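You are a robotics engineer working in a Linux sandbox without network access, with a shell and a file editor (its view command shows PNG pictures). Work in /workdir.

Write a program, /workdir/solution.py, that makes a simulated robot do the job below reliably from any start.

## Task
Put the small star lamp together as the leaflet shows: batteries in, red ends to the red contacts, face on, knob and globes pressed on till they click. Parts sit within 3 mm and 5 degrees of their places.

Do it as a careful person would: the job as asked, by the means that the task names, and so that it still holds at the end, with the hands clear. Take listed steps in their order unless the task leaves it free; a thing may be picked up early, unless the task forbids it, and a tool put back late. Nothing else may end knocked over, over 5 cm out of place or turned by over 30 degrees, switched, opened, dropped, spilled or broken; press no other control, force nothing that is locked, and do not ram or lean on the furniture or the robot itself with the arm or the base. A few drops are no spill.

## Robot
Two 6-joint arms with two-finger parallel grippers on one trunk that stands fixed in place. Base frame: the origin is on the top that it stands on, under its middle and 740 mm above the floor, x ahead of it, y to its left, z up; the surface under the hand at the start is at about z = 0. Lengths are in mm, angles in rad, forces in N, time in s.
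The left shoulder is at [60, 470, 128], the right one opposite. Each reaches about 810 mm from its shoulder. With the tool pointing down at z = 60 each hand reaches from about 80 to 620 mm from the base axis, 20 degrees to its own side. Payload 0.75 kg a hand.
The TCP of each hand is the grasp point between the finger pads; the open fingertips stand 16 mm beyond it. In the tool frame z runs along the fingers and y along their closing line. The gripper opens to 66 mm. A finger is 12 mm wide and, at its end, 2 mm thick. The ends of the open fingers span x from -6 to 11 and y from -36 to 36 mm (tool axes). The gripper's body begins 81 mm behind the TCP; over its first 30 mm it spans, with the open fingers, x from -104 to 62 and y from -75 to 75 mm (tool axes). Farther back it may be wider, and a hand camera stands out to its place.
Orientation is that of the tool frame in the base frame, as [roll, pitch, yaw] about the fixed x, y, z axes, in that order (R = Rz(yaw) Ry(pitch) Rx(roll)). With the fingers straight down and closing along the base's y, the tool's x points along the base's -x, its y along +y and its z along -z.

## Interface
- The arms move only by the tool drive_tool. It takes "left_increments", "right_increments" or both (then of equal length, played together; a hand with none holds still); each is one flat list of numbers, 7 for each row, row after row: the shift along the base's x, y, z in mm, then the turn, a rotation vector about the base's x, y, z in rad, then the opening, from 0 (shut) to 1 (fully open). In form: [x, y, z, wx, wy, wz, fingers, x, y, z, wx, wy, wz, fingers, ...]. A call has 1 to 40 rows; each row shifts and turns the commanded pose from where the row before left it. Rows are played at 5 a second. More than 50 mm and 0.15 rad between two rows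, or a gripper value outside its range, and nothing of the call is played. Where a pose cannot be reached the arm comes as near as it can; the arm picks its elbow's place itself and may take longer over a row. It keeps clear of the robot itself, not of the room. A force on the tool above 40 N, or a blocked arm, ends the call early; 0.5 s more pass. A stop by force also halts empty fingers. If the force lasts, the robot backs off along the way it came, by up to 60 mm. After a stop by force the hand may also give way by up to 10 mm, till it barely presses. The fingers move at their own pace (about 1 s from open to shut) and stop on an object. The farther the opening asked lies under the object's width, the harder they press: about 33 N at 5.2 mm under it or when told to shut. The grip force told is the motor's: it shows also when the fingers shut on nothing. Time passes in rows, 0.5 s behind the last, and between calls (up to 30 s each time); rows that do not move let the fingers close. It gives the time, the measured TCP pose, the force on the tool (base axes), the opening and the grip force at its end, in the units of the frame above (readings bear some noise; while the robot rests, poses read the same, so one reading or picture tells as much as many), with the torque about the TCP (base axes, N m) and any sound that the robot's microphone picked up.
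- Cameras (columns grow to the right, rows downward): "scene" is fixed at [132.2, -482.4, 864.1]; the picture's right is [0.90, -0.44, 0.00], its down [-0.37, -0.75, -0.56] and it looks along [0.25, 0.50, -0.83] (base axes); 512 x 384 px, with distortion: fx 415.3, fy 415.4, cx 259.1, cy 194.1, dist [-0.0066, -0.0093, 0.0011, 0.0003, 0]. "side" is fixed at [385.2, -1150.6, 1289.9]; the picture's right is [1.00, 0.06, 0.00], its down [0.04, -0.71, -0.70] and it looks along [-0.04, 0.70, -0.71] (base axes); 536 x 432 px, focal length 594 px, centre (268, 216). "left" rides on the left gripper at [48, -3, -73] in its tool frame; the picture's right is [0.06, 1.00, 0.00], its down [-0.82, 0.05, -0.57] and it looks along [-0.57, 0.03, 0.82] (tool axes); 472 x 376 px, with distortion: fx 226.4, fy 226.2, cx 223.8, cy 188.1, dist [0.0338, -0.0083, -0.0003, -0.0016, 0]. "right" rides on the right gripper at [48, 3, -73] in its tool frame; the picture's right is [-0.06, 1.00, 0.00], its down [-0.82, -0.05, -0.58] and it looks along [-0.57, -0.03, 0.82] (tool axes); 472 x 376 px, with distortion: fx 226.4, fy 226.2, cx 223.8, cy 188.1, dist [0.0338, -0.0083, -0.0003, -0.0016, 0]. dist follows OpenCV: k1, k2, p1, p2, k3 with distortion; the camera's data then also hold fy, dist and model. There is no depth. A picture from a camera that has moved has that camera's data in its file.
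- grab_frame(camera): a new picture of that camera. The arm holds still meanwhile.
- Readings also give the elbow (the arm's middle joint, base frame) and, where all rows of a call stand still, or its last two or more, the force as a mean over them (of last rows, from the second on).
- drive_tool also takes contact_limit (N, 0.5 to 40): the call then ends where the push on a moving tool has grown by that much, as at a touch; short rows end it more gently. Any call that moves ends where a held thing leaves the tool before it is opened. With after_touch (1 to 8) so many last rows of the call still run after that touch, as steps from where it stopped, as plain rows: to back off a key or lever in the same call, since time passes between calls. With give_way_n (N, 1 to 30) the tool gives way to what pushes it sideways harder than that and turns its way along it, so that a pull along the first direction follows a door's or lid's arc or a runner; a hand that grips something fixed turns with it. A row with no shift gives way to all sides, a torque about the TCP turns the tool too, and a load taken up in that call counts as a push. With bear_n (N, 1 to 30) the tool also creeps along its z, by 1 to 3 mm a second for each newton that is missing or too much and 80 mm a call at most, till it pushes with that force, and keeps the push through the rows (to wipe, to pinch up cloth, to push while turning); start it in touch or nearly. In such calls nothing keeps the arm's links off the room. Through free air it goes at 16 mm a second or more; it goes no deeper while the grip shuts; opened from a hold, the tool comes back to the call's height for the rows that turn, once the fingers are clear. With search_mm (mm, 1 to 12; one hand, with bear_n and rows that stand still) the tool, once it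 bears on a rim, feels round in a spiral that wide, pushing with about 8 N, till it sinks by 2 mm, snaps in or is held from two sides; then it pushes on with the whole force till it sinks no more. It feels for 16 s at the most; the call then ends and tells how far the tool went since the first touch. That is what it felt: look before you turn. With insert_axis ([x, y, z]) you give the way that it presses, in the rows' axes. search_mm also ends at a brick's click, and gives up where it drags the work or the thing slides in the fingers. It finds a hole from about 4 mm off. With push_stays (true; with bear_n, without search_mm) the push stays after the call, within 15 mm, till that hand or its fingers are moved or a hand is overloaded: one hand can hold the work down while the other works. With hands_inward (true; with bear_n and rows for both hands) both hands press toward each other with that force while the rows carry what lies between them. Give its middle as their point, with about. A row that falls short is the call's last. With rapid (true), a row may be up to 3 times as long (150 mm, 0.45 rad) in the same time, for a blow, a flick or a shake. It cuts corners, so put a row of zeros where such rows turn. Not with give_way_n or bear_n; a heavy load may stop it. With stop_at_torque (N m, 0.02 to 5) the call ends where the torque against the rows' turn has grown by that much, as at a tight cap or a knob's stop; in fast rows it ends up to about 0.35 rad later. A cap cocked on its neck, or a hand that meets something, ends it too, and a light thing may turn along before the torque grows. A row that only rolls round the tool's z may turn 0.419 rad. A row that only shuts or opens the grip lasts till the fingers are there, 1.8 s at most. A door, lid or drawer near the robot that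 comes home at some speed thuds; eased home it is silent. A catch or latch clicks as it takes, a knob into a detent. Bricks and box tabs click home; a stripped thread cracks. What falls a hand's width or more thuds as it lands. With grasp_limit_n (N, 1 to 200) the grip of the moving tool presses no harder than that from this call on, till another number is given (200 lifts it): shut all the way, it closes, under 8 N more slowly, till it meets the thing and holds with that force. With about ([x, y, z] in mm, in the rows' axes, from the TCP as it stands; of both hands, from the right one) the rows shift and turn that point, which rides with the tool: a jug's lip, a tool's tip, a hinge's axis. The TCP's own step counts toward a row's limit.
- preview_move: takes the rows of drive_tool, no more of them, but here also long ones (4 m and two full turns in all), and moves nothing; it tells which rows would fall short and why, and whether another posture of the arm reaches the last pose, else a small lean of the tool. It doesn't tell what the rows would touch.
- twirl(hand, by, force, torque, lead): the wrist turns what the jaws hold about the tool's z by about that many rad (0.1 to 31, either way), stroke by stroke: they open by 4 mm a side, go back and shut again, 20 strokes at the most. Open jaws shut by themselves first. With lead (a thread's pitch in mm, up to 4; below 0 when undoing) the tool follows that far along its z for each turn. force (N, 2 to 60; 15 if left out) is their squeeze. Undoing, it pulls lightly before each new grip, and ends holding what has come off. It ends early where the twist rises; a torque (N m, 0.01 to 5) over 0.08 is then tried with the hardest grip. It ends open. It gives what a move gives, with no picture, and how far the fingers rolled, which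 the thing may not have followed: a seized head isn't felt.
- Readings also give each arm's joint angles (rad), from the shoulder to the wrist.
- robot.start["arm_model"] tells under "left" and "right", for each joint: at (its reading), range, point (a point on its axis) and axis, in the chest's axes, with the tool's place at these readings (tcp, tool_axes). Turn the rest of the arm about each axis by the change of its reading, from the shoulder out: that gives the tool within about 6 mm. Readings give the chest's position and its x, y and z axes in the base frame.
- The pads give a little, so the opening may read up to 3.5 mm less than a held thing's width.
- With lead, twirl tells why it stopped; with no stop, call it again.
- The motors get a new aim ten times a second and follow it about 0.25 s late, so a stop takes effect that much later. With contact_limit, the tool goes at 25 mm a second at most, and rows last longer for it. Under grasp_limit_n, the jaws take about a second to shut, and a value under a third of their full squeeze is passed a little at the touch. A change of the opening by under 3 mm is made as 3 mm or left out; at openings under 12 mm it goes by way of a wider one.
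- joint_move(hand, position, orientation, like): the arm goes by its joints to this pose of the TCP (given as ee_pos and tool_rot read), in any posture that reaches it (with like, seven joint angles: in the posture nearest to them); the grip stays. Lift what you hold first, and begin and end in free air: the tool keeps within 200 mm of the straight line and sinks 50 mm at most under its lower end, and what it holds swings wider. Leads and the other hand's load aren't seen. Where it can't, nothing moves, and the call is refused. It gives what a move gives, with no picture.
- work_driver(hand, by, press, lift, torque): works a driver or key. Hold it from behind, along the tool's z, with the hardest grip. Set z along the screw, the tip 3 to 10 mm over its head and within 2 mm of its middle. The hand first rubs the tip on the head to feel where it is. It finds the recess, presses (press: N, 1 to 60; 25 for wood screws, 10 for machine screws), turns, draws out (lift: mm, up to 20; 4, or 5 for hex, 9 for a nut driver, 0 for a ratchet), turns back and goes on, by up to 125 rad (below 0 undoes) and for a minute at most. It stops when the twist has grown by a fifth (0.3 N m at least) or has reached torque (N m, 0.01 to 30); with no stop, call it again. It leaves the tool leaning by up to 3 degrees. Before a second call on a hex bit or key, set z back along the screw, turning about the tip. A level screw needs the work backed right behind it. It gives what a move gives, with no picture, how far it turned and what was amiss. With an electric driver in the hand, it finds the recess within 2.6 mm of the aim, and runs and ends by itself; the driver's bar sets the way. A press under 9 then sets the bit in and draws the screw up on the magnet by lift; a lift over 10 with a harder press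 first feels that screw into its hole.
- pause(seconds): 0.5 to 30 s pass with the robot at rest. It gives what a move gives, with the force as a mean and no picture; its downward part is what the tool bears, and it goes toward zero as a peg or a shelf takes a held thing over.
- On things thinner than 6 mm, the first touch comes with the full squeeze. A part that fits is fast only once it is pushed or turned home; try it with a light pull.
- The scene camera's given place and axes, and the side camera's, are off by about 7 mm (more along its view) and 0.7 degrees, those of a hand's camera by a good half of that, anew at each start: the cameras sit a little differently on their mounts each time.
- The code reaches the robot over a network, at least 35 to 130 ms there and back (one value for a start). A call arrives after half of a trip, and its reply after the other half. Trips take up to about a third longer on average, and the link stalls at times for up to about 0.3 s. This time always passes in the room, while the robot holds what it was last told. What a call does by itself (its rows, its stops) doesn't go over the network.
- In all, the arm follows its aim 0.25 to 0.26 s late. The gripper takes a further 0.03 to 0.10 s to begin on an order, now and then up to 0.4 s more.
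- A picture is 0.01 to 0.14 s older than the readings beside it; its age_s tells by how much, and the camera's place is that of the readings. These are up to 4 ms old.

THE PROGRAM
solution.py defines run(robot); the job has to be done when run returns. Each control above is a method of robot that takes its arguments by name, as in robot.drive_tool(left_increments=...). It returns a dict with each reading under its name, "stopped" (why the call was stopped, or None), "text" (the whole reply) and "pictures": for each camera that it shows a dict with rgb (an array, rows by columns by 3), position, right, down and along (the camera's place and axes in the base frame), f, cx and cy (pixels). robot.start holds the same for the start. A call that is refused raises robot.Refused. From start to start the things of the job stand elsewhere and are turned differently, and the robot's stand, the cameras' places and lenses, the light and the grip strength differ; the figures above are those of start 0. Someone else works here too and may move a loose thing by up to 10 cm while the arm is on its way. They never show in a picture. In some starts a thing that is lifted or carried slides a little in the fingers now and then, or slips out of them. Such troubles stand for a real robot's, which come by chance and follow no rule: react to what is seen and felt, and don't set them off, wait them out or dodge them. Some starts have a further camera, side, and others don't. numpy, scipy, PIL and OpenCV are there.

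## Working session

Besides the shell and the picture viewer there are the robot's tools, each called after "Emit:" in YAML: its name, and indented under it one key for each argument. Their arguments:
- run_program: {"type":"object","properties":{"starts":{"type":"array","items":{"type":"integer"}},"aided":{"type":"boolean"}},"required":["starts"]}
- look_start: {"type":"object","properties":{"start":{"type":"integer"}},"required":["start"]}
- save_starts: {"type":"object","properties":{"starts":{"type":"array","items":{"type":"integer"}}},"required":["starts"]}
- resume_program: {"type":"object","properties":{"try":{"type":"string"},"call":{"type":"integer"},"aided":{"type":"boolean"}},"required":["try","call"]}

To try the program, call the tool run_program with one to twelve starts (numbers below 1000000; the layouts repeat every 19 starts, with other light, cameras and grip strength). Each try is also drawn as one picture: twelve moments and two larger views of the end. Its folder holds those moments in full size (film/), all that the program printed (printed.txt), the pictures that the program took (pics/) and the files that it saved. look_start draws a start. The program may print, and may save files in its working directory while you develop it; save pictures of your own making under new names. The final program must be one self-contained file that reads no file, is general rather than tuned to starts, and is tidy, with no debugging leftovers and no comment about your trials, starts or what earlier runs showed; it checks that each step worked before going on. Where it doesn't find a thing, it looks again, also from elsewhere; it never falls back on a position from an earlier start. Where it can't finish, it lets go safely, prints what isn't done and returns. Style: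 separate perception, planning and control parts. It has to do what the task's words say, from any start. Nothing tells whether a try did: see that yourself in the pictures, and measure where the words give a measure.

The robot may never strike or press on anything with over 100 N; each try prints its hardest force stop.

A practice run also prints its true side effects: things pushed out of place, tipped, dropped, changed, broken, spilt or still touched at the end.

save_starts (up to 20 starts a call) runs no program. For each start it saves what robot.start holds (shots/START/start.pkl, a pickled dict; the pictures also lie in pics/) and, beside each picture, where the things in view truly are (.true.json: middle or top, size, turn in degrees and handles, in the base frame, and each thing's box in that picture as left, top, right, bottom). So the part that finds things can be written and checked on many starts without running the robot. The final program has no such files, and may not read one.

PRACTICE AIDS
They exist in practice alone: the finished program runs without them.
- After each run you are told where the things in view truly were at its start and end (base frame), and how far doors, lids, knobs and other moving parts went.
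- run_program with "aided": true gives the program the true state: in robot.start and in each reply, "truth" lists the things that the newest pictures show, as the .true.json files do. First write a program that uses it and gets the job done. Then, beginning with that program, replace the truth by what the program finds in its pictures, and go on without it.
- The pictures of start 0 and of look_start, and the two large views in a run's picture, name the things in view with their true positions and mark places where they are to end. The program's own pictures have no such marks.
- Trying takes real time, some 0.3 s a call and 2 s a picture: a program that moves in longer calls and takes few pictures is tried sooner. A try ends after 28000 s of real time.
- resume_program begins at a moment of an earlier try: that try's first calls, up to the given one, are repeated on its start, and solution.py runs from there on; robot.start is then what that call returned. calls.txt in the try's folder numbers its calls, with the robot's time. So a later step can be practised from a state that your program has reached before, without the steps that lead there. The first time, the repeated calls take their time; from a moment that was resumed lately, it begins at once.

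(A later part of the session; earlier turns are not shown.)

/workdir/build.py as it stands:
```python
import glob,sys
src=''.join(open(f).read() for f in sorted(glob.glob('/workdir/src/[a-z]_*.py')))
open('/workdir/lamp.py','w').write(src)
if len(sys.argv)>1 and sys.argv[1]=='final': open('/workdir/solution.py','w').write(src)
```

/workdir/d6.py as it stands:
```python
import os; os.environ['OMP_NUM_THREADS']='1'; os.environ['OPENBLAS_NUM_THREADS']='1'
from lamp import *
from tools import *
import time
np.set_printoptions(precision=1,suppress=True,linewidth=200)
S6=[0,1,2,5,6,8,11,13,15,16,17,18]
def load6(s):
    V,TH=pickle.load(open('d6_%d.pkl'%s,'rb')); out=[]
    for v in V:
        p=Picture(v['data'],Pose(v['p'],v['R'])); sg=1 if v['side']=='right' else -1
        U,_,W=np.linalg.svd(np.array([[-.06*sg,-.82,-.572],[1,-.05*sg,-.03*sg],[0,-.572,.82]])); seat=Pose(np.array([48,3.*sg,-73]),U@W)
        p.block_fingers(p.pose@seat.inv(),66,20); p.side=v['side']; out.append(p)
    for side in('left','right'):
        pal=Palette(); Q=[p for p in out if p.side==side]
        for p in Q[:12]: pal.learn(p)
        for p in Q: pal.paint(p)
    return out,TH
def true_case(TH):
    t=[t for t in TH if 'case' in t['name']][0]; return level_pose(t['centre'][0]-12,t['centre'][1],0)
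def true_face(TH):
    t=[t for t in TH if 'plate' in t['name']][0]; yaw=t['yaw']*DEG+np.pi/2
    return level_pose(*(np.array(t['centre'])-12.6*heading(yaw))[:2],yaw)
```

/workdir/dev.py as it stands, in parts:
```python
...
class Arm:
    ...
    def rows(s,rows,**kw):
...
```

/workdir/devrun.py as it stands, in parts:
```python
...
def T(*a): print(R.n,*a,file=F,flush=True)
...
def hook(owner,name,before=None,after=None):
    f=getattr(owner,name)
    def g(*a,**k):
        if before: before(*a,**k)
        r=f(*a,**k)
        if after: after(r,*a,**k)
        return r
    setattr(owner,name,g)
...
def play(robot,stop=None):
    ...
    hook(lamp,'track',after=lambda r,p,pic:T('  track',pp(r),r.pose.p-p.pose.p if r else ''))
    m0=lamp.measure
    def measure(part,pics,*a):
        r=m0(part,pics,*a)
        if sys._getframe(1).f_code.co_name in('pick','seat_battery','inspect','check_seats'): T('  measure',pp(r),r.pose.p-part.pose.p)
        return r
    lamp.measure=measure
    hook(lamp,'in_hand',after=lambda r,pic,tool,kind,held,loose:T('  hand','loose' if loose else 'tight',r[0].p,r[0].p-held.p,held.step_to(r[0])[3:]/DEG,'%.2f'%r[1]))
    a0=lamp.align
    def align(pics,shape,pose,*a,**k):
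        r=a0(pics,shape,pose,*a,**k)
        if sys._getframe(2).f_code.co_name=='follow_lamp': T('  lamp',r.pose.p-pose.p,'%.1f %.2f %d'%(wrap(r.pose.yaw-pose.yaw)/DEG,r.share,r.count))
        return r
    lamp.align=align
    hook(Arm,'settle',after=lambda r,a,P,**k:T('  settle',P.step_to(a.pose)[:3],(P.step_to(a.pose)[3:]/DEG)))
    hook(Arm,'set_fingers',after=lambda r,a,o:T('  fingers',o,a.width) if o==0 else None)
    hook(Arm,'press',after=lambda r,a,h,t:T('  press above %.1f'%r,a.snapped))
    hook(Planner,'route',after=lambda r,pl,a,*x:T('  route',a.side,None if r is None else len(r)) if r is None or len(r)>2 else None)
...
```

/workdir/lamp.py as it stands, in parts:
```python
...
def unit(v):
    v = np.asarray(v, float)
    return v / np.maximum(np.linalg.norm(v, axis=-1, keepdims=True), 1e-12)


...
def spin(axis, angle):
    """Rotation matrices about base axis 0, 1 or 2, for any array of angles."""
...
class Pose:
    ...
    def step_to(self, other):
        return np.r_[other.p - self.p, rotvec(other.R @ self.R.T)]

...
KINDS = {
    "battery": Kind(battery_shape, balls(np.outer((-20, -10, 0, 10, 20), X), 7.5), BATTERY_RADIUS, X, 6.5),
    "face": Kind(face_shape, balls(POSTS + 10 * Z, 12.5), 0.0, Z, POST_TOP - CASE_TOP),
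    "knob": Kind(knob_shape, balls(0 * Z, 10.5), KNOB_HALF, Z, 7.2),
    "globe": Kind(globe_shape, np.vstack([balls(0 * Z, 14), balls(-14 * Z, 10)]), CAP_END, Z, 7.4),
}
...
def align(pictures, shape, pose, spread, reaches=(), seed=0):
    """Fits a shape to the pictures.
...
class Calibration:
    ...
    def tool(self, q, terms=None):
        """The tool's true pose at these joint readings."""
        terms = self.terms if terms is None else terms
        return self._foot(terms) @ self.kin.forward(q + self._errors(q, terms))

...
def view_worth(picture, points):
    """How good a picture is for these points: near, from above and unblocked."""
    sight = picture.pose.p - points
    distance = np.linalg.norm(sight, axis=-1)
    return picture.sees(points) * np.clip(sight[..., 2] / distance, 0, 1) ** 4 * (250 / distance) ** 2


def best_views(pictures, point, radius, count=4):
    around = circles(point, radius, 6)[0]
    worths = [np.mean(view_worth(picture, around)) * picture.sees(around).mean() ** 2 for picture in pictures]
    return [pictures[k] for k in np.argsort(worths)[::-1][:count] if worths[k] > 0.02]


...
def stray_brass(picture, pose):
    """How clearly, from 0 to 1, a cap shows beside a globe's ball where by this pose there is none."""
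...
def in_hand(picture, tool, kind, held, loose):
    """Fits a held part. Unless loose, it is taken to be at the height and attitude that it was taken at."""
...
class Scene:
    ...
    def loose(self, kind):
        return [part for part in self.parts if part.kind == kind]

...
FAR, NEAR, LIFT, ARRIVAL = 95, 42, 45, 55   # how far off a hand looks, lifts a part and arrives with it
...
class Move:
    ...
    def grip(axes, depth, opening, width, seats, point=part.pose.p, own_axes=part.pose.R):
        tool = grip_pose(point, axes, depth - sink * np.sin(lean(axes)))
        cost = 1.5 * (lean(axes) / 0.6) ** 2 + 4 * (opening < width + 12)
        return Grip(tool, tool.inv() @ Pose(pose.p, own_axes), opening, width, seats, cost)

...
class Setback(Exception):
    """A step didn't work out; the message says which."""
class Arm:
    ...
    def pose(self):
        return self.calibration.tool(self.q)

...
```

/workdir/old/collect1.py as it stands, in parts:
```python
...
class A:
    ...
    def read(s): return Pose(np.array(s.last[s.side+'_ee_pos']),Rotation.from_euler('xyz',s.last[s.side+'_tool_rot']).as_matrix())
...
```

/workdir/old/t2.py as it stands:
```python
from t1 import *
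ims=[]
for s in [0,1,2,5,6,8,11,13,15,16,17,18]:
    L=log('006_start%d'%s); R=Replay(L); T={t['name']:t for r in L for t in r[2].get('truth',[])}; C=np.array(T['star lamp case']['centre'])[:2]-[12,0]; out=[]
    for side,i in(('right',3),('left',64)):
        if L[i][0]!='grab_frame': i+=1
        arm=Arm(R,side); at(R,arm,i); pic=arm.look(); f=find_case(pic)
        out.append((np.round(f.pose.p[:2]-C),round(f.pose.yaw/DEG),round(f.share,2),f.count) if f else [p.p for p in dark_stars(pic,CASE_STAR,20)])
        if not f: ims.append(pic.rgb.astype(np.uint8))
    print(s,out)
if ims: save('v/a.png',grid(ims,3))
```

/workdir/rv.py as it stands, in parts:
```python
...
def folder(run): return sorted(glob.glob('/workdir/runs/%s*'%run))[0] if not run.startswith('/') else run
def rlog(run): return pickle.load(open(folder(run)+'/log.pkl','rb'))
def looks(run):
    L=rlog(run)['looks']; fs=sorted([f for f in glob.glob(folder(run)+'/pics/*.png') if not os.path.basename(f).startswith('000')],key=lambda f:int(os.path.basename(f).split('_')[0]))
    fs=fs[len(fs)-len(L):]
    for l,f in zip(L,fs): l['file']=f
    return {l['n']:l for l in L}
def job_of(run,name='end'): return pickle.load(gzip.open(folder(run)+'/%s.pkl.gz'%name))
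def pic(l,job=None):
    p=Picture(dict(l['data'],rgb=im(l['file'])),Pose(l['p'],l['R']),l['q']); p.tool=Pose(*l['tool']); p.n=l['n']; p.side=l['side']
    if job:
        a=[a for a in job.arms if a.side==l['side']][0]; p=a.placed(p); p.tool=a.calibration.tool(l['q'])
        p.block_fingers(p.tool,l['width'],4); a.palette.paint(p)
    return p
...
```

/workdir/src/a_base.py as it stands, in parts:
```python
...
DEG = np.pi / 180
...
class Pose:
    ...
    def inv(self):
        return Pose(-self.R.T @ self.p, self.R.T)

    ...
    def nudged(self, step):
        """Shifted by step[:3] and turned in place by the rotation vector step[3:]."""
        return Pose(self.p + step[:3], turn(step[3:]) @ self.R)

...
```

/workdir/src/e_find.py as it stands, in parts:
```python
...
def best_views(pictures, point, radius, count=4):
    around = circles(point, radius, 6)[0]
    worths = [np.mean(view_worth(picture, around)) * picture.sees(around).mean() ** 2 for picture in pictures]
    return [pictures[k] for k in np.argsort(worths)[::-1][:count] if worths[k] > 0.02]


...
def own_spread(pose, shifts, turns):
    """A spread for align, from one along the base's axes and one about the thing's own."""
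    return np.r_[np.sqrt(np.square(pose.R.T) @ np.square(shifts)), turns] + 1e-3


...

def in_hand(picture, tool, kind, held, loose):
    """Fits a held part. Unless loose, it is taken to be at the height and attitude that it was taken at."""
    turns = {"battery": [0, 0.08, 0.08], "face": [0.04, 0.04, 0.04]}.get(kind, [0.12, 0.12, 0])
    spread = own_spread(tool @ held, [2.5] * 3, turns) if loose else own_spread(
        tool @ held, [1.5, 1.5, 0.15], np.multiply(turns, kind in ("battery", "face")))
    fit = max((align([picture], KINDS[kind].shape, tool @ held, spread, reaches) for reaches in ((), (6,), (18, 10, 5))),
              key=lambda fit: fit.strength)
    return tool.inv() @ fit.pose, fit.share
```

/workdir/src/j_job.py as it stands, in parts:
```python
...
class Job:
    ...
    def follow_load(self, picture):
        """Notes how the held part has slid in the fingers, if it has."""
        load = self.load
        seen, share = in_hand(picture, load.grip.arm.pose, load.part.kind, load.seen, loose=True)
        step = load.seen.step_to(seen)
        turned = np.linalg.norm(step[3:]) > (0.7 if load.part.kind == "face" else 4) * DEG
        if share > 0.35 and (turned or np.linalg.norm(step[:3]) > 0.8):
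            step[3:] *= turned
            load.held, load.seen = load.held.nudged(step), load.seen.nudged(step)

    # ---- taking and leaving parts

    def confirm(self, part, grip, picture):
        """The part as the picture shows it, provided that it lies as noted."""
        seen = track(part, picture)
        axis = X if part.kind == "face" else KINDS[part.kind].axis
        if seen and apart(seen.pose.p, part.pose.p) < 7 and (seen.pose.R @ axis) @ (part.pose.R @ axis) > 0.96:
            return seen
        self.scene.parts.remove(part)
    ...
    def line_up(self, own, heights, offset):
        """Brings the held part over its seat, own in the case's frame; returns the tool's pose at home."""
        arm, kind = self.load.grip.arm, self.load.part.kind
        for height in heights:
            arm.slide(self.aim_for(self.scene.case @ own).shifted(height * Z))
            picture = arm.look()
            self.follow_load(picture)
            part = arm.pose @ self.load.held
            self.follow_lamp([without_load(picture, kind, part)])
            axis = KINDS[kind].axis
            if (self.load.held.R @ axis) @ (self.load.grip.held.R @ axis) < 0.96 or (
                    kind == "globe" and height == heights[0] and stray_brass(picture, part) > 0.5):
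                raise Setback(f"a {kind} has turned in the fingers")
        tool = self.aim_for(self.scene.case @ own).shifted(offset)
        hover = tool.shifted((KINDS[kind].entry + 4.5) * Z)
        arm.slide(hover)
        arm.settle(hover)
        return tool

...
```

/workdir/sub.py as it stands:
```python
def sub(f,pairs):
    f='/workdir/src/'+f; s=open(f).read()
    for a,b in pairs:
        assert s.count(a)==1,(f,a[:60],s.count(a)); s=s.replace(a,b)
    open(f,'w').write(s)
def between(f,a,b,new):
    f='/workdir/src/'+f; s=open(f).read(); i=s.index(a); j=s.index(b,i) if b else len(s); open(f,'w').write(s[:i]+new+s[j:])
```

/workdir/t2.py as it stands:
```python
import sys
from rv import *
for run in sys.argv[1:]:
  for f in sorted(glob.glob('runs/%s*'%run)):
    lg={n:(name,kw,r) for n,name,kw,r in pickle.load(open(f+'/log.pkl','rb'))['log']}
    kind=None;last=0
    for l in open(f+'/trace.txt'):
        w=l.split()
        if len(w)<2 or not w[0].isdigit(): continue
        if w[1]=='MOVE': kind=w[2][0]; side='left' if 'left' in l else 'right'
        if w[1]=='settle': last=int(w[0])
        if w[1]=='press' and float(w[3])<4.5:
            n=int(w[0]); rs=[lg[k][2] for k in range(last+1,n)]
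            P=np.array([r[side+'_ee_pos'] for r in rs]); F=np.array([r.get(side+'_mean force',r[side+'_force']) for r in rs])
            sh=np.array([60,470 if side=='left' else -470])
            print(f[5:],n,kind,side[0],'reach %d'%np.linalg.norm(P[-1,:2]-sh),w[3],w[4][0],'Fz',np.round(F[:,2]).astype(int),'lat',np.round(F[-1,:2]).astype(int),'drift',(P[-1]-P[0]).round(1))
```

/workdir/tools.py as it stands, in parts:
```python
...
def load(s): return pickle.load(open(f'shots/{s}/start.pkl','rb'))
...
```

View /workdir/v/c.png

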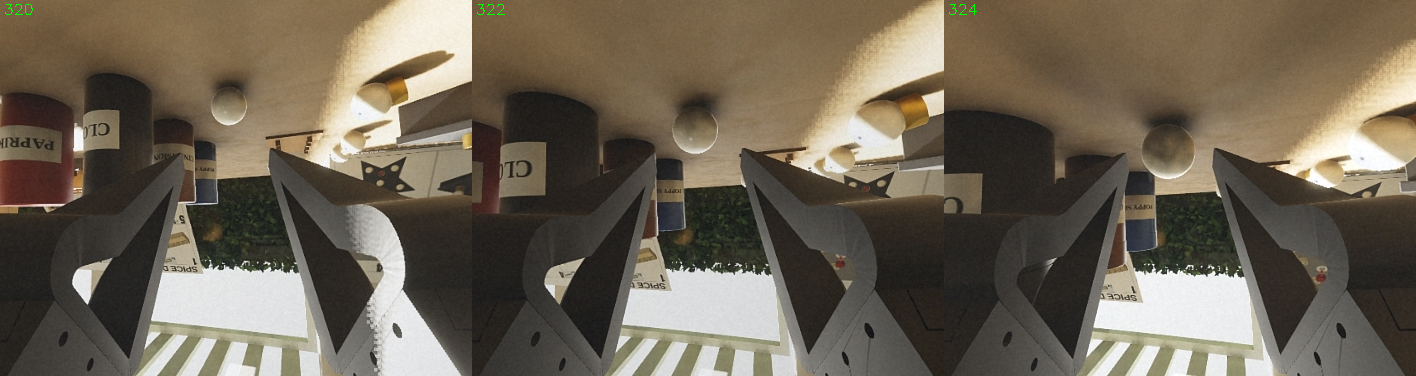

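View /workdir/v/a.png

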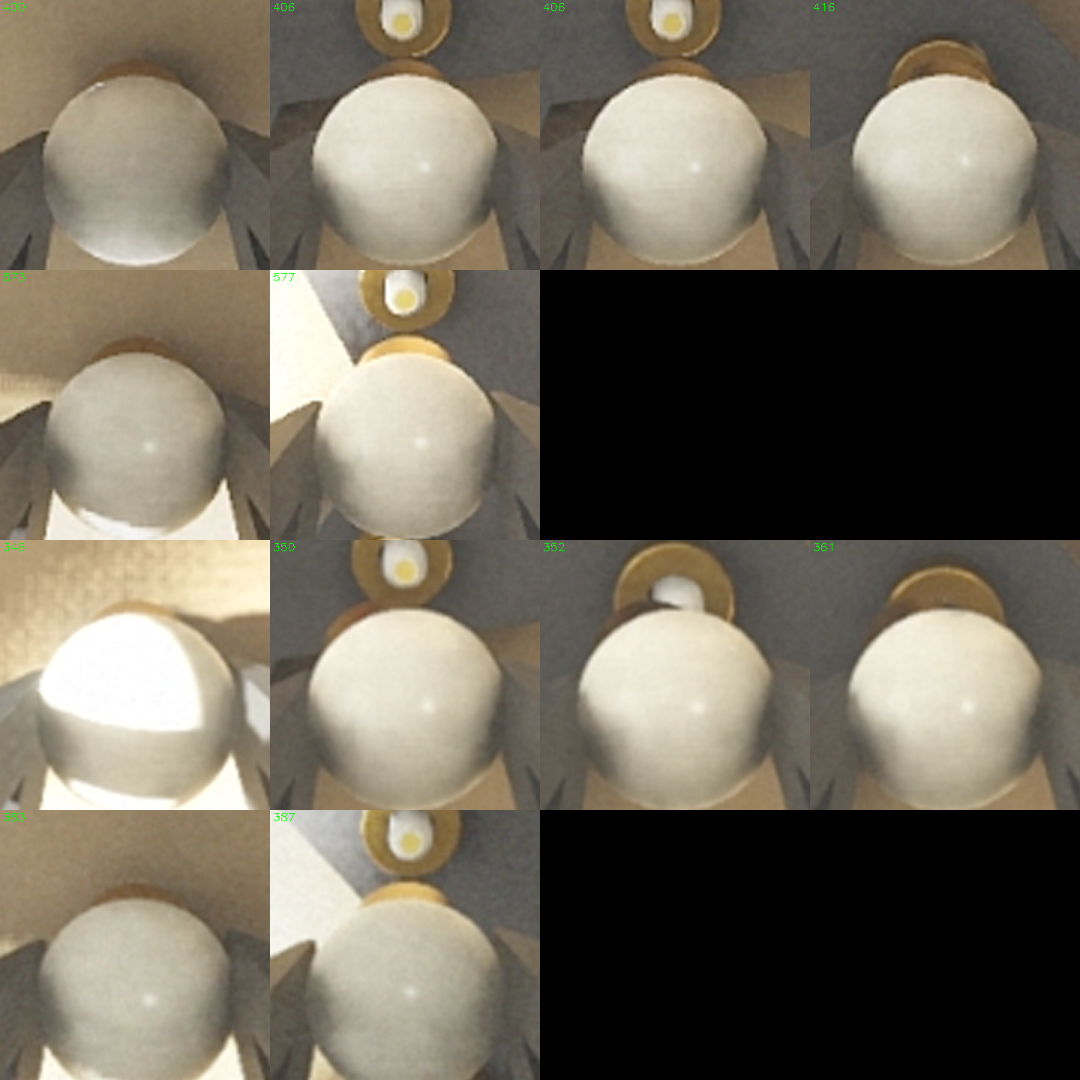

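```bash
cd /workdir && awk '$1>=388 && $1<=470' runs/018_start30/trace.txt | cut -c1-150; python3 - <<'E'
from rv import *
lg=rlog('018_start30')['log']
for n,name,kw,r in lg:
    if 408<=n<=424:
        print(n,name,r.get('right_ee_pos'),r.get('right_mean force',r.get('right_force')),r.get('right_gripper_width'),r.get('heard'))
job=job_of('018_start30'); L=looks('018_start30')
p=pic(L[324],job); print(view_worth(p,np.array([248,-309,13.9])), best_views([p],np.array([248,-309,13.9]),22))
for run,n,h in (('018_start30',577,[3,0,9.9]),('018_start29',387,[1.7,0,8.9]),('018_start25',350,[3.4,0,10.1]),('017_start7',343,[4.2,0,10.3])):
    job=job_of(run); p=pic(looks(run)[n],job); print(run,n,stray_brass(p,Pose(p.tool(np.array(h)),np.eye(3))))
E
```

```text
389   track g(548,-360,20.2 0.50) [-1.1 -0.6  0. ]
391   measure g(549,-359,20.2 0.49) [0.6 0.3 0. ]
393   measure g(549,-359,20.2 0.31) [ 0. -0.  0.]
398   settle [-0.2  0.  -0.2] [-0.1  0.2  0.3]
399   fingers 0 25.9
400   hand tight [ 3.8  0.3 10.3] [ 0.3  0.3 -0. ] [-0.  0. -0.] 0.59
400   hand loose [4.6 0.1 8.8] [ 0.8 -0.3 -1.5] [ 0.7  2.  -0. ] 0.96
401   route right 3
406   hand loose [4.6 0.2 8.7] [ 0.   0.2 -0.1] [ 0.5 -8.3 -0.1] 1.00
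406   lamp [-0.4 -0.5 -0.2] 0.2 0.78 128
406   lamp [-0.4 -0.5 -0.1] 0.2 0.74 128
408   hand loose [4.7 0.1 8.6] [ 0.1 -0.1 -0.2] [ 0.1 -0.7 -0. ] 1.00
408   lamp [ 0.4 -0.4 -0.1] 0.1 0.77 60
408   lamp [ 0.4 -0.4 -0.1] 0.1 0.75 60
410   settle [0.5 0.3 0.1] [ 0.   0.  -0.2]
414   press above 6.4 False
416   hand loose [4.7 0.1 8.5] [ 0.1 -0.1 -0.2] [ 0.1 -0.7 -0. ] 1.00
416   lamp [0.1 0.1 0. ] 0.1 0.70 53
416   lamp [0.1 0.1 0. ] 0.1 0.68 53
419   settle [-0.4  0.3  1.3] [ 0.3  0.2 -0. ]
423   press above 6.4 False
423 >> a globe wouldn't go on
424   route right 3
428   hand loose [4.9 0.1 8.2] [ 0.2 -0.1 -0.5] [ 0. -0.  0.] 0.94
430   settle [0.1 0.5 0.4] [-0.2  0.   0.2]
440 survey [ 549.6 -359.8   20.2] 60 g(468,-191,13.9 L 0.40) g(407,-188,13.9 L 0.25) g(250,-310,13.9 L 0.67) g(285,-203,13.9 L 0.42) g(544,-362,20.2 0
442 MOVE g(544,-362,20.2 0.50) right -14/0 o44 c0.0 -> SEAT [239.4 -87.2  71.2] 59/0 c0.1
444   track g(545,-362,20.2 0.48) [ 0.7 -0.1  0. ]
446   measure g(545,-362,20.2 0.43) [ 0.3 -0.   0. ]
448   measure g(545,-362,20.2 0.29) [-0.1  0.4  0. ]
450   settle [-0.5  0.6 -0.3] [ 0.2 -0.2  0. ]
451   fingers 0 25.9
452   hand tight [ 2.8  0.2 10.2] [-0.1  0.2 -0. ] [-0.  0.  0.] 0.65
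452   hand loose [3.4 0.1 8.4] [ 0.6 -0.1 -1.8] [ 0.3 -6.6 -0. ] 1.00
457   hand loose [3.8 0.1 8. ] [ 0.3 -0.1 -0.4] [-0.  -0.8 -0. ] 1.00
457   lamp [-0.6 -0.  -0.1] -0.2 0.82 153
457   lamp [-0.6 -0.  -0.1] -0.2 0.82 153
459   hand loose [3.7 0.1 8. ] [ 0.3 -0.  -0.5] [ 0.  -0.8 -0. ] 1.00
459   lamp [-0.   0.1 -0.2] -0.2 0.75 130
459   lamp [-0.   0.1 -0.2] -0.2 0.77 130
460   settle [-0.4 -0.2 -0.2] [ 0.1  0.  -0. ]
464   ! drive_tool None snap 
465   press above -2.6 True
469 MOVE g(285,-203,13.9 L 0.42) right -60/27 o42 c9.6 -> put [ 250.  -210.    20.2] 33/50 c21.2
408 grab_frame None None None None
409 drive_tool [234.7, 11.7, 94.7] [0.32, 0.48, 2.05] 25.7 None
410 drive_tool [234.4, 12.9, 94.9] [-2.75, -7.6, -0.98] 25.7 None
411 drive_tool [233.7, 12.9, 89.7] [2.27, 3.91, 11.25] 25.7 None
412 drive_tool [233.4, 13.1, 89.3] [-0.29, -0.12, 14.71] 25.7 None
413 drive_tool [233.5, 13.0, 88.9] [-1.4, -1.22, 21.84] 25.7 None
414 drive_tool [233.9, 13.0, 89.4] [-0.12, -0.52, 12.43] 25.7 None
415 drive_tool [233.2, 12.6, 104.0] [0.18, 2.15, -0.78] 25.7 None
416 grab_frame None None None None
417 drive_tool [234.3, 11.1, 90.0] [-0.26, -0.03, 1.54] 25.7 None
418 drive_tool [234.4, 11.4, 91.7] [2.14, 5.03, -1.67] 25.7 None
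419 drive_tool [233.5, 12.8, 96.3] [3.36, 8.83, -0.13] 25.7 None
420 drive_tool [234.5, 13.5, 89.5] [0.58, 0.36, 8.47] 25.7 None
421 drive_tool [234.1, 13.6, 89.2] [0.84, 3.12, 16.12] 25.7 None
422 drive_tool [233.7, 13.6, 89.0] [-2.67, -2.78, 19.78] 25.7 None
423 drive_tool [234.0, 13.5, 89.3] [-1.62, -4.98, 8.82] 25.7 None
424 drive_tool [233.4, 13.7, 116.1] [-0.62, -1.0, -2.4] 25.7 None
0.01867198163269172 []
018_start30 577 0.48031497
018_start29 387 0.54593176
018_start25 350 0.0
017_start7 343 0.0
```

```bash
cd /workdir && python3 - <<'E'
from sub import *
sub('e_find.py',[
('if worths[k] > 0.02]','if worths[k] > 0.02 or len(pictures) == 1]'),
('''    turns = {"battery": [0, 0.08, 0.08], "face": [0.04, 0.04, 0.04]}.get(kind, [0.12, 0.12, 0])
''','''    turns = {"battery": [0, 0.08, 0.08], "face": [0.04, 0.04, 0.04], "knob": [0.12, 0.12, 0], "globe": [0, 0, 0]}[kind]
'''),
])
sub('j_job.py',[('stray_brass(picture, part) > 0.5','stray_brass(picture, part) > 0.75')])
E
python3 build.py; awk '$1>=462 && $1<=498' runs/018_start25/trace.txt | cut -c1-150; python3 t2.py 018 | grep -v " g .*T Fz" ; grep -h "hand loose" runs/018*/trace.txt | wc -l; cat > t8.py <<'E'
import re,glob,sys
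import numpy as np
for f in sorted(glob.glob('runs/%s*/trace.txt'%sys.argv[1])):
    first=True
    for l in open(f):
        w=l.split()
        if len(w)>2 and w[1]=='MOVE': kind=w[2][0]; first=True; seat='SEAT' in l
        if 'hand loose' in l:
            v=[np.array(x.split(),float) for x in re.findall(r'\[([^\]]*)\]',l)]
            if not first and (np.linalg.norm(v[1])>1.3 or np.linalg.norm(v[2])>(0.7 if kind=='f' else 3.5)): print(f[5:16],w[0],kind,seat,v[1],v[2],w[-1])
            first=False
E
python3 t8.py 01[78]
```

```text
462   track g(71,-120,20.2 0.51) [0.8 0.7 0. ]
464   measure g(71,-119,20.2 0.52) [0.2 0.1 0. ]
466   measure g(71,-119,20.2 0.48) [-0.1  0.   0. ]
467   settle [-0.   0.3 -0.3] [-0.   0.1  0.3]
468   fingers 0 25.8
469   hand tight [3.6 0.  8.7] [-0.3  0.  -0. ] [ 0. -0.  0.] 0.76
469   hand loose [ 4.  -0.   7.9] [ 0.5 -0.  -0.8] [ 0. -0.  0.] 1.00
474   hand loose [ 4.6 -0.1  9.6] [ 0.5 -0.1  1.7] [ 0.  -3.6 -0. ] 0.94
474   lamp [ 0.5 -0.6 -0.1] 0.1 0.61 102
474   lamp [ 0.4 -0.6 -0.1] 0.1 0.60 102
476   hand loose [ 4.5 -0.1  9.6] [-0. -0. -0.] [ 0.  -3.6 -0. ] 0.94
476   lamp [ 0.1  0.2 -0.1] 0.1 0.67 46
476   lamp [ 0.1  0.2 -0.1] 0.1 0.63 46
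478   settle [ 0.3 -0.3  0.1] [-0.1 -0.1 -0.2]
485   press above -0.1 False
491   settle [-0.2  0.  -0.4] [-0.2 -0.  -0.3]
497   ! drive_tool None snap 
498   press above -1.0 True
018_start23 141 b r reach 510 -0.2 T Fz [ 2  7 10] lat [1 3] drift [-0.1 -0.5 -8. ]
018_start23 182 b r reach 484 0.1 T Fz [ 2  7 12] lat [1 2] drift [-1.4 -0.1 -6. ]
018_start23 271 k r reach 477 -1.5 T Fz [ 2  8 15] lat [2 4] drift [ 0.3 -0.7 -3.5]
018_start25 133 b r reach 485 -0.3 T Fz [ 2  7 11] lat [2 3] drift [-2.2  0.1 -7.1]
018_start25 170 b r reach 506 -0.3 T Fz [ 2  7 10] lat [0 1] drift [-1.4 -0.3 -8.1]
018_start25 239 k r reach 474 -3.4 T Fz [ 2  4 11 16 19 21 24] lat [ 5 10] drift [-1.6 -3.4 -9. ]
018_start25 302 g r reach 499 0.1 F Fz [ 4 13 18 22 27 35] lat [1 1] drift [ 0.1  0.  -1.5]
018_start25 485 g r reach 538 -0.1 F Fz [ 3  7 17 19 26 31] lat [1 2] drift [ 0.1 -0.1 -2.3]
018_start28 129 b l reach 453 0.5 T Fz [ 2  8 12] lat [ 0 -1] drift [-2.6  0.1 -6.7]
018_start28 188 b l reach 478 -0.4 T Fz [ 2  6 12 16 20] lat [ 3 -7] drift [-0.8  0.7 -7.5]
018_start28 245 k r reach 570 -2.6 T Fz [ 3  8 13 17 21] lat [ 4 10] drift [-1.3 -4.3 -8.4]
018_start29 132 b r reach 491 -0.8 T Fz [ 3  7 13 15] lat [2 6] drift [-1.  -1.4 -8.6]
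018_start29 164 b r reach 513 0.1 T Fz [ 2  7 14] lat [1 1] drift [-2.3  0.2 -5.5]
018_start29 251 k r reach 482 -2.3 T Fz [ 4  5 12 15 19] lat [4 7] drift [-1.  -2.2 -7.6]
018_start30 138 b r reach 512 -0.8 T Fz [ 2  9 11] lat [1 5] drift [-1.3 -1.6 -8.8]
018_start30 172 b r reach 490 -0.6 T Fz [ 2  7 10] lat [2 4] drift [-0.4 -1.3 -7.8]
018_start30 263 k r reach 475 -3.3 T Fz [ 2  6 11] lat [0 3] drift [-0.1 -2.3 -5.7]
018_start30 623 g r reach 445 -0.0 F Fz [ 9  9 16 20 23 27 31] lat [2 8] drift [-0.8 -1.  -8.4]
018_start31 138 b r reach 511 -0.5 T Fz [ 2  7 12] lat [1 4] drift [-1.  -1.2 -7.4]
018_start31 178 b r reach 485 -0.3 T Fz [ 2  6 10] lat [1 6] drift [-0.4 -2.6 -8.7]
018_start31 245 k r reach 475 -3.4 T Fz [ 6  5 12 15] lat [0 5] drift [-1.  -2.2 -7. ]
018_start32 141 b r reach 488 -0.4 T Fz [ 2  7 11] lat [0 3] drift [-1.8 -0.7 -7.8]
018_start32 199 b r reach 507 0.1 T Fz [ 2  8 12] lat [1 3] drift [-2.3  0.4 -6.5]
018_start32 270 k r reach 481 -3.1 T Fz [2 3 9] lat [2 4] drift [-1.5 -2.3 -9.4]
362
017_start1/ 300 k True [-0.9 -0.6  1.6] [-1.  -0.2  0.3] 0.93
017_start1/ 400 g True [ 0.2  0.1 -0.1] [-0.2  7.6 -0. ] 0.78
017_start1/ 672 g False [ 0.7  0.1 -0.8] [-0.9  3.5  1.1] 0.82
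017_start2/ 229 k True [ 1.1 -0.1 -1.2] [-1.7 -4.4 -0.6] 0.73
017_start2/ 231 k True [ 0.5  0.1 -1.2] [ 0.3 -0.8  0.1] 0.77
017_start3/ 116 b True [ 0.7 -0.2 -1.2] [-1.3  0.  -0.3] 0.97
017_start3/ 260 k True [ 1.8 -0.3 -3.1] [-1.  -6.4 -0.2] 0.80
017_start3/ 262 k True [ 0.8 -0.  -1.6] [ 0.7 -2.   0.3] 1.00
017_start3/ 509 g True [-0.  -0.   0.1] [-1.9 -3.8  0. ] 0.95
017_start5/ 255 k True [ 1.1 -0.5 -1.5] [-2.3 -4.4 -1. ] 0.73
017_start5/ 257 k True [ 0.9  0.2 -1.4] [-0.2 -2.7 -0.1] 0.86
017_start5/ 361 g True [ 0.2  0.1 -0.1] [0.2 8.4 0. ] 0.91
017_start5/ 534 g False [ 0.5  0.1 -0.9] [-1.2  3.3  0. ] 0.94
017_start7/ 158 b True [ 0.8  0.1 -1.2] [ 0.5 -0.   0.2] 0.93
017_start7/ 235 k True [-1.1 -0.1  1.2] [0.1 9.  0.1] 0.75
017_start7/ 237 k True [-0.6 -0.   1.8] [-0.2  1.4  0. ] 0.95
017_start7/ 289 g True [-0.1 -0.1 -0.1] [ 0.1 -7.6  0. ] 0.94
017_start7/ 608 g True [ 0.9 -0.1 -2. ] [ 0.1 -0.9 -0. ] 1.00
017_start8/ 163 b True [ 1.1  0.4 -2.3] [ 0.7 -0.  -0.2] 0.97
017_start8/ 203 f True [0.9 0.1 2.2] [-0.1 -0.1 -1.8] 0.79
017_start8/ 231 k True [-0.4  1.2  2.4] [ 1.5  8.5 -0.7] 0.76
017_start8/ 233 k True [-0.7 -0.5  1.1] [ 2.7 -0.4 -0.3] 0.88
017_start8/ 281 g True [ 0.4  0.2 -1.2] [-0.4 -6.6 -0.3] 0.94
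017_start8/ 431 g False [1.3 0.4 0.3] [-1.1 -5.7  0.7] 0.66
017_start8/ 480 g True [ 0.6 -0.4 -1.8] [ 2.3 -1.  -0.1] 0.86
018_start23 256 k True [-0.7  0.1  0.5] [2.8 3.3 0.5] 0.88
018_start23 265 k True [-0.4 -0.2 -0.7] [-1.3  3.8  0.1] 0.81
018_start23 312 g True [ 0.2 -0.  -0.4] [ 0.4 -7.5  0.1] 0.94
018_start23 527 g True [ 1.2  0.  -3.6] [ 0.1 -0.1 -0. ] 1.00
018_start23 551 g False [ 1.5 -0.3 -2.1] [1.9 7.4 0.7] 0.75
018_start23 599 g True [ 0.2 -0.  -0.3] [-1.3 -6.1 -0. ] 1.00
018_start25 152 b True [-0.9  0.2  1.8] [ 0.4  0.  -0.1] 0.85
018_start25 226 k True [-1.5 -0.   1.7] [ 1.6 10.3 -0.1] 0.80
018_start25 261 g False [ 0.3 -0.  -1.3] [-0.9 -3.   2.3] 0.93
018_start25 282 g True [0.2 0.  1.3] [-0.5 -6.   0.2] 0.94
018_start25 453 g False [ 0.8 -0.2  0.2] [-3.4  0.4  4.7] 0.83
018_start25 474 g True [ 0.5 -0.1  1.7] [ 0.  -3.6 -0. ] 0.94
018_start25 476 g True [-0. -0. -0.] [ 0.  -3.6 -0. ] 0.94
018_start25 660 g True [-0.1 -0.   0.2] [-0.5 -4.5  0. ] 1.00
018_start28 170 b True [ 0.6  0.2 -1.2] [-0.2  0.  -0.2] 0.97
018_start28 232 k True [-1.   0.1  1.1] [ 0.9 11.4 -0.6] 0.94
018_start28 410 g True [ 0.2 -0.  -0.1] [0.1 4.9 0. ] 0.95
018_start28 566 g False [-0. -0.  0.] [ 3.5  1.2 -3.1] 0.62
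018_start29 240 k True [-1.5 -0.1  1.9] [-0.8  9.8 -0.6] 0.88
018_start29 463 g False [ 0.4  0.1 -1.4] [0. 0. 0.] 1.00
018_start29 491 g True [ 0.2 -0.  -0.4] [ 0.8 -7.4  0. ] 1.00
018_start29 521 g False [-0.6  0.   1.6] [-0. -0.  0.] 0.88
018_start29 577 g True [-0.1  0.   0.1] [ 0.5 -5.6  0. ] 0.86
018_start30 195 f True [-0.4 -0.1  0. ] [ 0.1 -0.7  1.6] 0.79
018_start30 253 k True [-1.   0.1  2.5] [-0.4  1.3  0.1] 0.87
018_start30 351 g False [ 0.1  0.4 -1.5] [-3.   5.6  3.1] 0.90
018_start30 406 g True [ 0.   0.2 -0.1] [ 0.5 -8.3 -0.1] 1.00
018_start30 556 g False [ 0.2  0.  -0.2] [-0.6  3.4  0.7] 0.84
018_start30 577 g True [ 0.3  0.1 -0.6] [ 1.1  8.6 -0. ] 0.83
018_start30 611 g True [ 0.7 -0.  -1.1] [-0.3  8.1 -0.1] 0.96
018_start30 648 g False [-1.5  0.1  0.3] [ 0.3  1.8 -2.5] 0.97
018_start30 675 g False [-0.4 -0.2  1.7] [ 0. -0.  0.] 0.94
018_start30 708 g True [ 0.1  0.1 -0.1] [ 0.7 -9.8  0. ] 1.00
018_start31 235 k True [-1.5  0.   1.9] [ 1.3  9.7 -0.2] 0.84
018_start31 433 g True [ 0.7 -0.  -1.5] [-4.3 -0.2  0.2] 0.80
018_start32 256 k True [-1.  -0.5  2.4] [-3.9  2.7  0.5] 0.89
018_start32 339 g False [-0.2 -0.6  0.8] [-2.9  2.5  2.5] 1.00
018_start32 392 g False [ 0.2 -0.2 -0.7] [-0.7 -4.   2.5] 0.77
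018_start32 438 g False [ 0.3 -0.4 -0.6] [ 0.3  3.3 -1.4] 0.67
```

```bash
cd /workdir && cat > t9.py <<'E'
from rv import *
import sys,re
for run in sys.argv[1:]:
    job=job_of(run); L=looks(run); rows=[]; seen=None; face=job_of(run,'survey1').scene.loose('face')[0]
    for l in open(folder(run)+'/trace.txt'):
        w=l.split()
        if len(w)<3: continue
        if w[1]=='MOVE': kind={'b':'battery','k':'knob','g':'globe','f':'face'}[w[2][0]]; lying=' L ' in l; seen=None; ends='o66' in l
        if w[1]!='hand' or lying or (kind=='battery' and not ends): continue
        n=int(w[0]); p=pic(L[n],job); v=np.array(re.findall(r'\[([^\]]*)\]',l)[0].split(),float)
        if w[2]=='tight':
            Rs=[p.tool.R.T] if kind!='battery' else [spin(2,np.pi/2),spin(2,-np.pi/2)]
            if kind=='face': Rs=[p.tool.R.T@face.pose.R]
            seen=max((in_hand(p,p.tool,kind,Pose(v,R_),True) for R_ in Rs),key=lambda r:r[1])[0]; n0=n
        elif n!=n0:
            new,share=in_hand(p,p.tool,kind,seen,True); st=seen.step_to(new)
            still=align([p],KINDS[kind].shape,p.tool@seen,[.15]*3+[.002]*3).share
            ray=unit(seen.p-np.array([48,0,-73])); perp=np.linalg.norm(np.cross(st[:3],ray))
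            rows.append((still/max(share,.01),'%s%d %.2f/%.2f p%.1f r%.0f'%(kind[0],n,still,share,perp,np.linalg.norm(st[3:])/DEG)))
    rows.sort(); print(run,len(rows),' | '.join(r[1] for r in rows[:5]))
E
ls -d runs/01[78]* | cut -d/ -f2 | xargs -n 7 -P 2 python3 t9.py
```

```text
018_start25 25 g282 0.09/0.82 p0.8 r0 | g292 0.09/0.82 p0.8 r0 | g284 0.09/0.77 p0.8 r0 | g476 0.25/0.82 p1.2 r0 | g474 0.25/0.73 p1.2 r0
018_start28 21 g335 0.59/0.77 p0.2 r0 | k232 0.76/0.94 p0.4 r13 | f206 0.57/0.69 p0.3 r0 | f208 0.57/0.67 p0.3 r0 | k234 0.71/0.80 p0.1 r3
018_start29 23 g419 0.67/0.81 p0.1 r0 | g387 0.71/0.86 p0.1 r0 | g293 0.81/0.95 p0.1 r0 | b118 0.78/0.91 p0.2 r1 | g340 0.62/0.71 p0.2 r0
018_start30 30 f197 0.18/0.81 p0.4 r2 | f195 0.19/0.80 p0.4 r2 | f208 0.21/0.80 p0.4 r2 | k253 0.25/0.69 p1.7 r3 | k255 0.38/0.62 p1.6 r4
018_start31 20 g433 0.19/0.71 p0.1 r0 | g435 0.33/0.76 p0.1 r0 | k235 0.84/0.95 p0.0 r2 | k237 0.84/0.95 p0.1 r2 | g577 0.84/0.92 p0.1 r0
018_start32 20 k256 0.50/0.89 p0.5 r5 | k258 0.50/0.76 p0.5 r3 | b181 0.83/0.97 p0.1 r2 | f221 0.62/0.67 p0.5 r0 | g570 0.76/0.81 p0.2 r0
017_start1 21 g400 0.57/0.74 p0.1 r0 | g465 0.62/0.81 p0.2 r0 | g696 0.61/0.79 p0.2 r0 | k300 0.79/0.93 p0.5 r0 | k302 0.86/1.00 p0.4 r1
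017_start2 14 k231 0.56/0.76 p0.3 r2 | k229 0.53/0.69 p0.6 r6 | g573 0.68/0.74 p0.1 r0 | f194 0.74/0.79 p0.2 r0 | f192 0.76/0.80 p0.2 r0
017_start3 17 k262 0.69/0.93 p0.2 r1 | b116 0.72/0.97 p0.3 r2 | b118 0.75/0.94 p0.2 r2 | g324 0.64/0.68 p0.1 r0 | g509 0.76/0.81 p0.1 r0
017_start5 20 k257 0.59/0.87 p0.4 r3 | g310 0.60/0.88 p0.3 r0 | g312 0.60/0.88 p0.3 r0 | k255 0.65/0.73 p0.5 r5 | f221 0.62/0.70 p0.1 r1
017_start7 33 g610 0.27/0.78 p0.8 r0 | g608 0.41/0.96 p0.7 r0 | g816 0.47/0.94 p0.3 r0 | g814 0.53/0.94 p0.3 r0 | g823 0.53/0.94 p0.3 r0
017_start8 18 k231 0.13/0.60 p0.8 r2 | k233 0.13/0.60 p0.7 r1 | f203 0.24/0.79 p1.7 r2 | f205 0.24/0.79 p1.7 r2 | g480 0.38/0.90 p0.6 r0
018_start23 22 k265 0.12/0.81 p0.9 r4 | k256 0.50/0.94 p0.7 r12 | g404 0.57/0.86 p0.0 r0 | k258 0.62/0.81 p0.2 r3 | g455 0.64/0.82 p0.1 r0
```

```bash
cd /workdir && python3 - <<'E'
from sub import *
between('e_find.py','def in_hand(',None,'''def in_hand(picture, tool, kind, held, loose):
    """Fits a held part. Unless loose, it is taken to be at the height that it was taken at."""
    turns = {"battery": [0, 0.08, 0.08], "face": [0.04, 0.04, 0.04]}.get(kind, [0, 0, 0])
    spread = own_spread(tool @ held, [2.5, 2.5, 2.5] if loose else [1.5, 1.5, 0.15], turns)
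    fit = max((align([picture], KINDS[kind].shape, tool @ held, spread, reaches) for reaches in ((), (6,), (18, 10, 5))),
              key=lambda fit: fit.strength)
    return tool.inv() @ fit.pose, fit.share


def slide_in_hand(picture, tool, kind, seen):
    """The step by which a held part has slid since it was last seen; none while its old outline still fits."""
    now, share = in_hand(picture, tool, kind, seen, loose=True)
    still = align([picture], KINDS[kind].shape, tool @ seen, [0.15] * 3 + [0.002] * 3).share
    step = seen.step_to(now)
    across = np.linalg.norm(np.cross(tool.R @ step[:3], unit(tool(seen.p) - picture.pose.p)))
    return step * (share > max(0.35, 2 * still) and (across > 0.4 or np.linalg.norm(step[3:]) > 0.7 * DEG))
''')
between('j_job.py','        seen, share = in_hand(picture, load.grip.arm.pose','    # ---- taking and leaving','''        step = slide_in_hand(picture, load.grip.arm.pose, load.part.kind, load.seen)
        load.held, load.seen = load.held.nudged(step), load.seen.nudged(step)

''')
sub('j_job.py',[('''            axis = KINDS[kind].axis
            if (self.load.held.R @ axis) @ (self.load.grip.held.R @ axis) < 0.96 or (
                    kind == "globe" and height == heights[0] and stray_brass(picture, part) > 0.75):
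                raise Setback(f"a {kind} has turned in the fingers")
''','''            if kind == "globe" and height >= ARRIVAL and stray_brass(picture, part) > 0.75:
                raise Setback("a globe has turned in the fingers")
''')])
s=open('devrun.py').read()
s=s.replace("""    a0=lamp.align
""","""    hook(lamp,'slide_in_hand',after=lambda r,*a:T('  SLID',r[:3],r[3:]/DEG) if r.any() else None)
    a0=lamp.align
""")
open('devrun.py','w').write(s)
E
python3 build.py; sed -n '/def step_to/,/def inv/p;/def nudged/,+4p' src/a_base.py | head -30; python3 -c "import lamp"
```

```text
    def nudged(self, step):
        """Shifted by step[:3] and turned in place by the rotation vector step[3:]."""
        return Pose(self.p + step[:3], turn(step[3:]) @ self.R)

    def step_to(self, other):
    def step_to(self, other):
        return np.r_[other.p - self.p, rotvec(other.R @ self.R.T)]

    @property
    def yaw(self):
        return float(bearing(self.R[:, 0]))


def level_pose(x, y, yaw, z=0.0):
    return Pose(np.array([x, y, z], float), spin(2, yaw))


def ground_grid(low, high, cell, z=0.0):
    x, y = np.meshgrid(np.arange(low[0], high[0], cell), np.arange(low[1], high[1], cell), indexing="ij")
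    return np.stack([x, y, np.full(x.shape, float(z))], -1)


def apart(a, b):
    """The level distance between points."""
    return np.linalg.norm(np.subtract(a, b)[..., :2], axis=-1)


class Kinematics:
    """Closed-form model of one arm: waist, shoulder, elbow and a ball wrist."""
```

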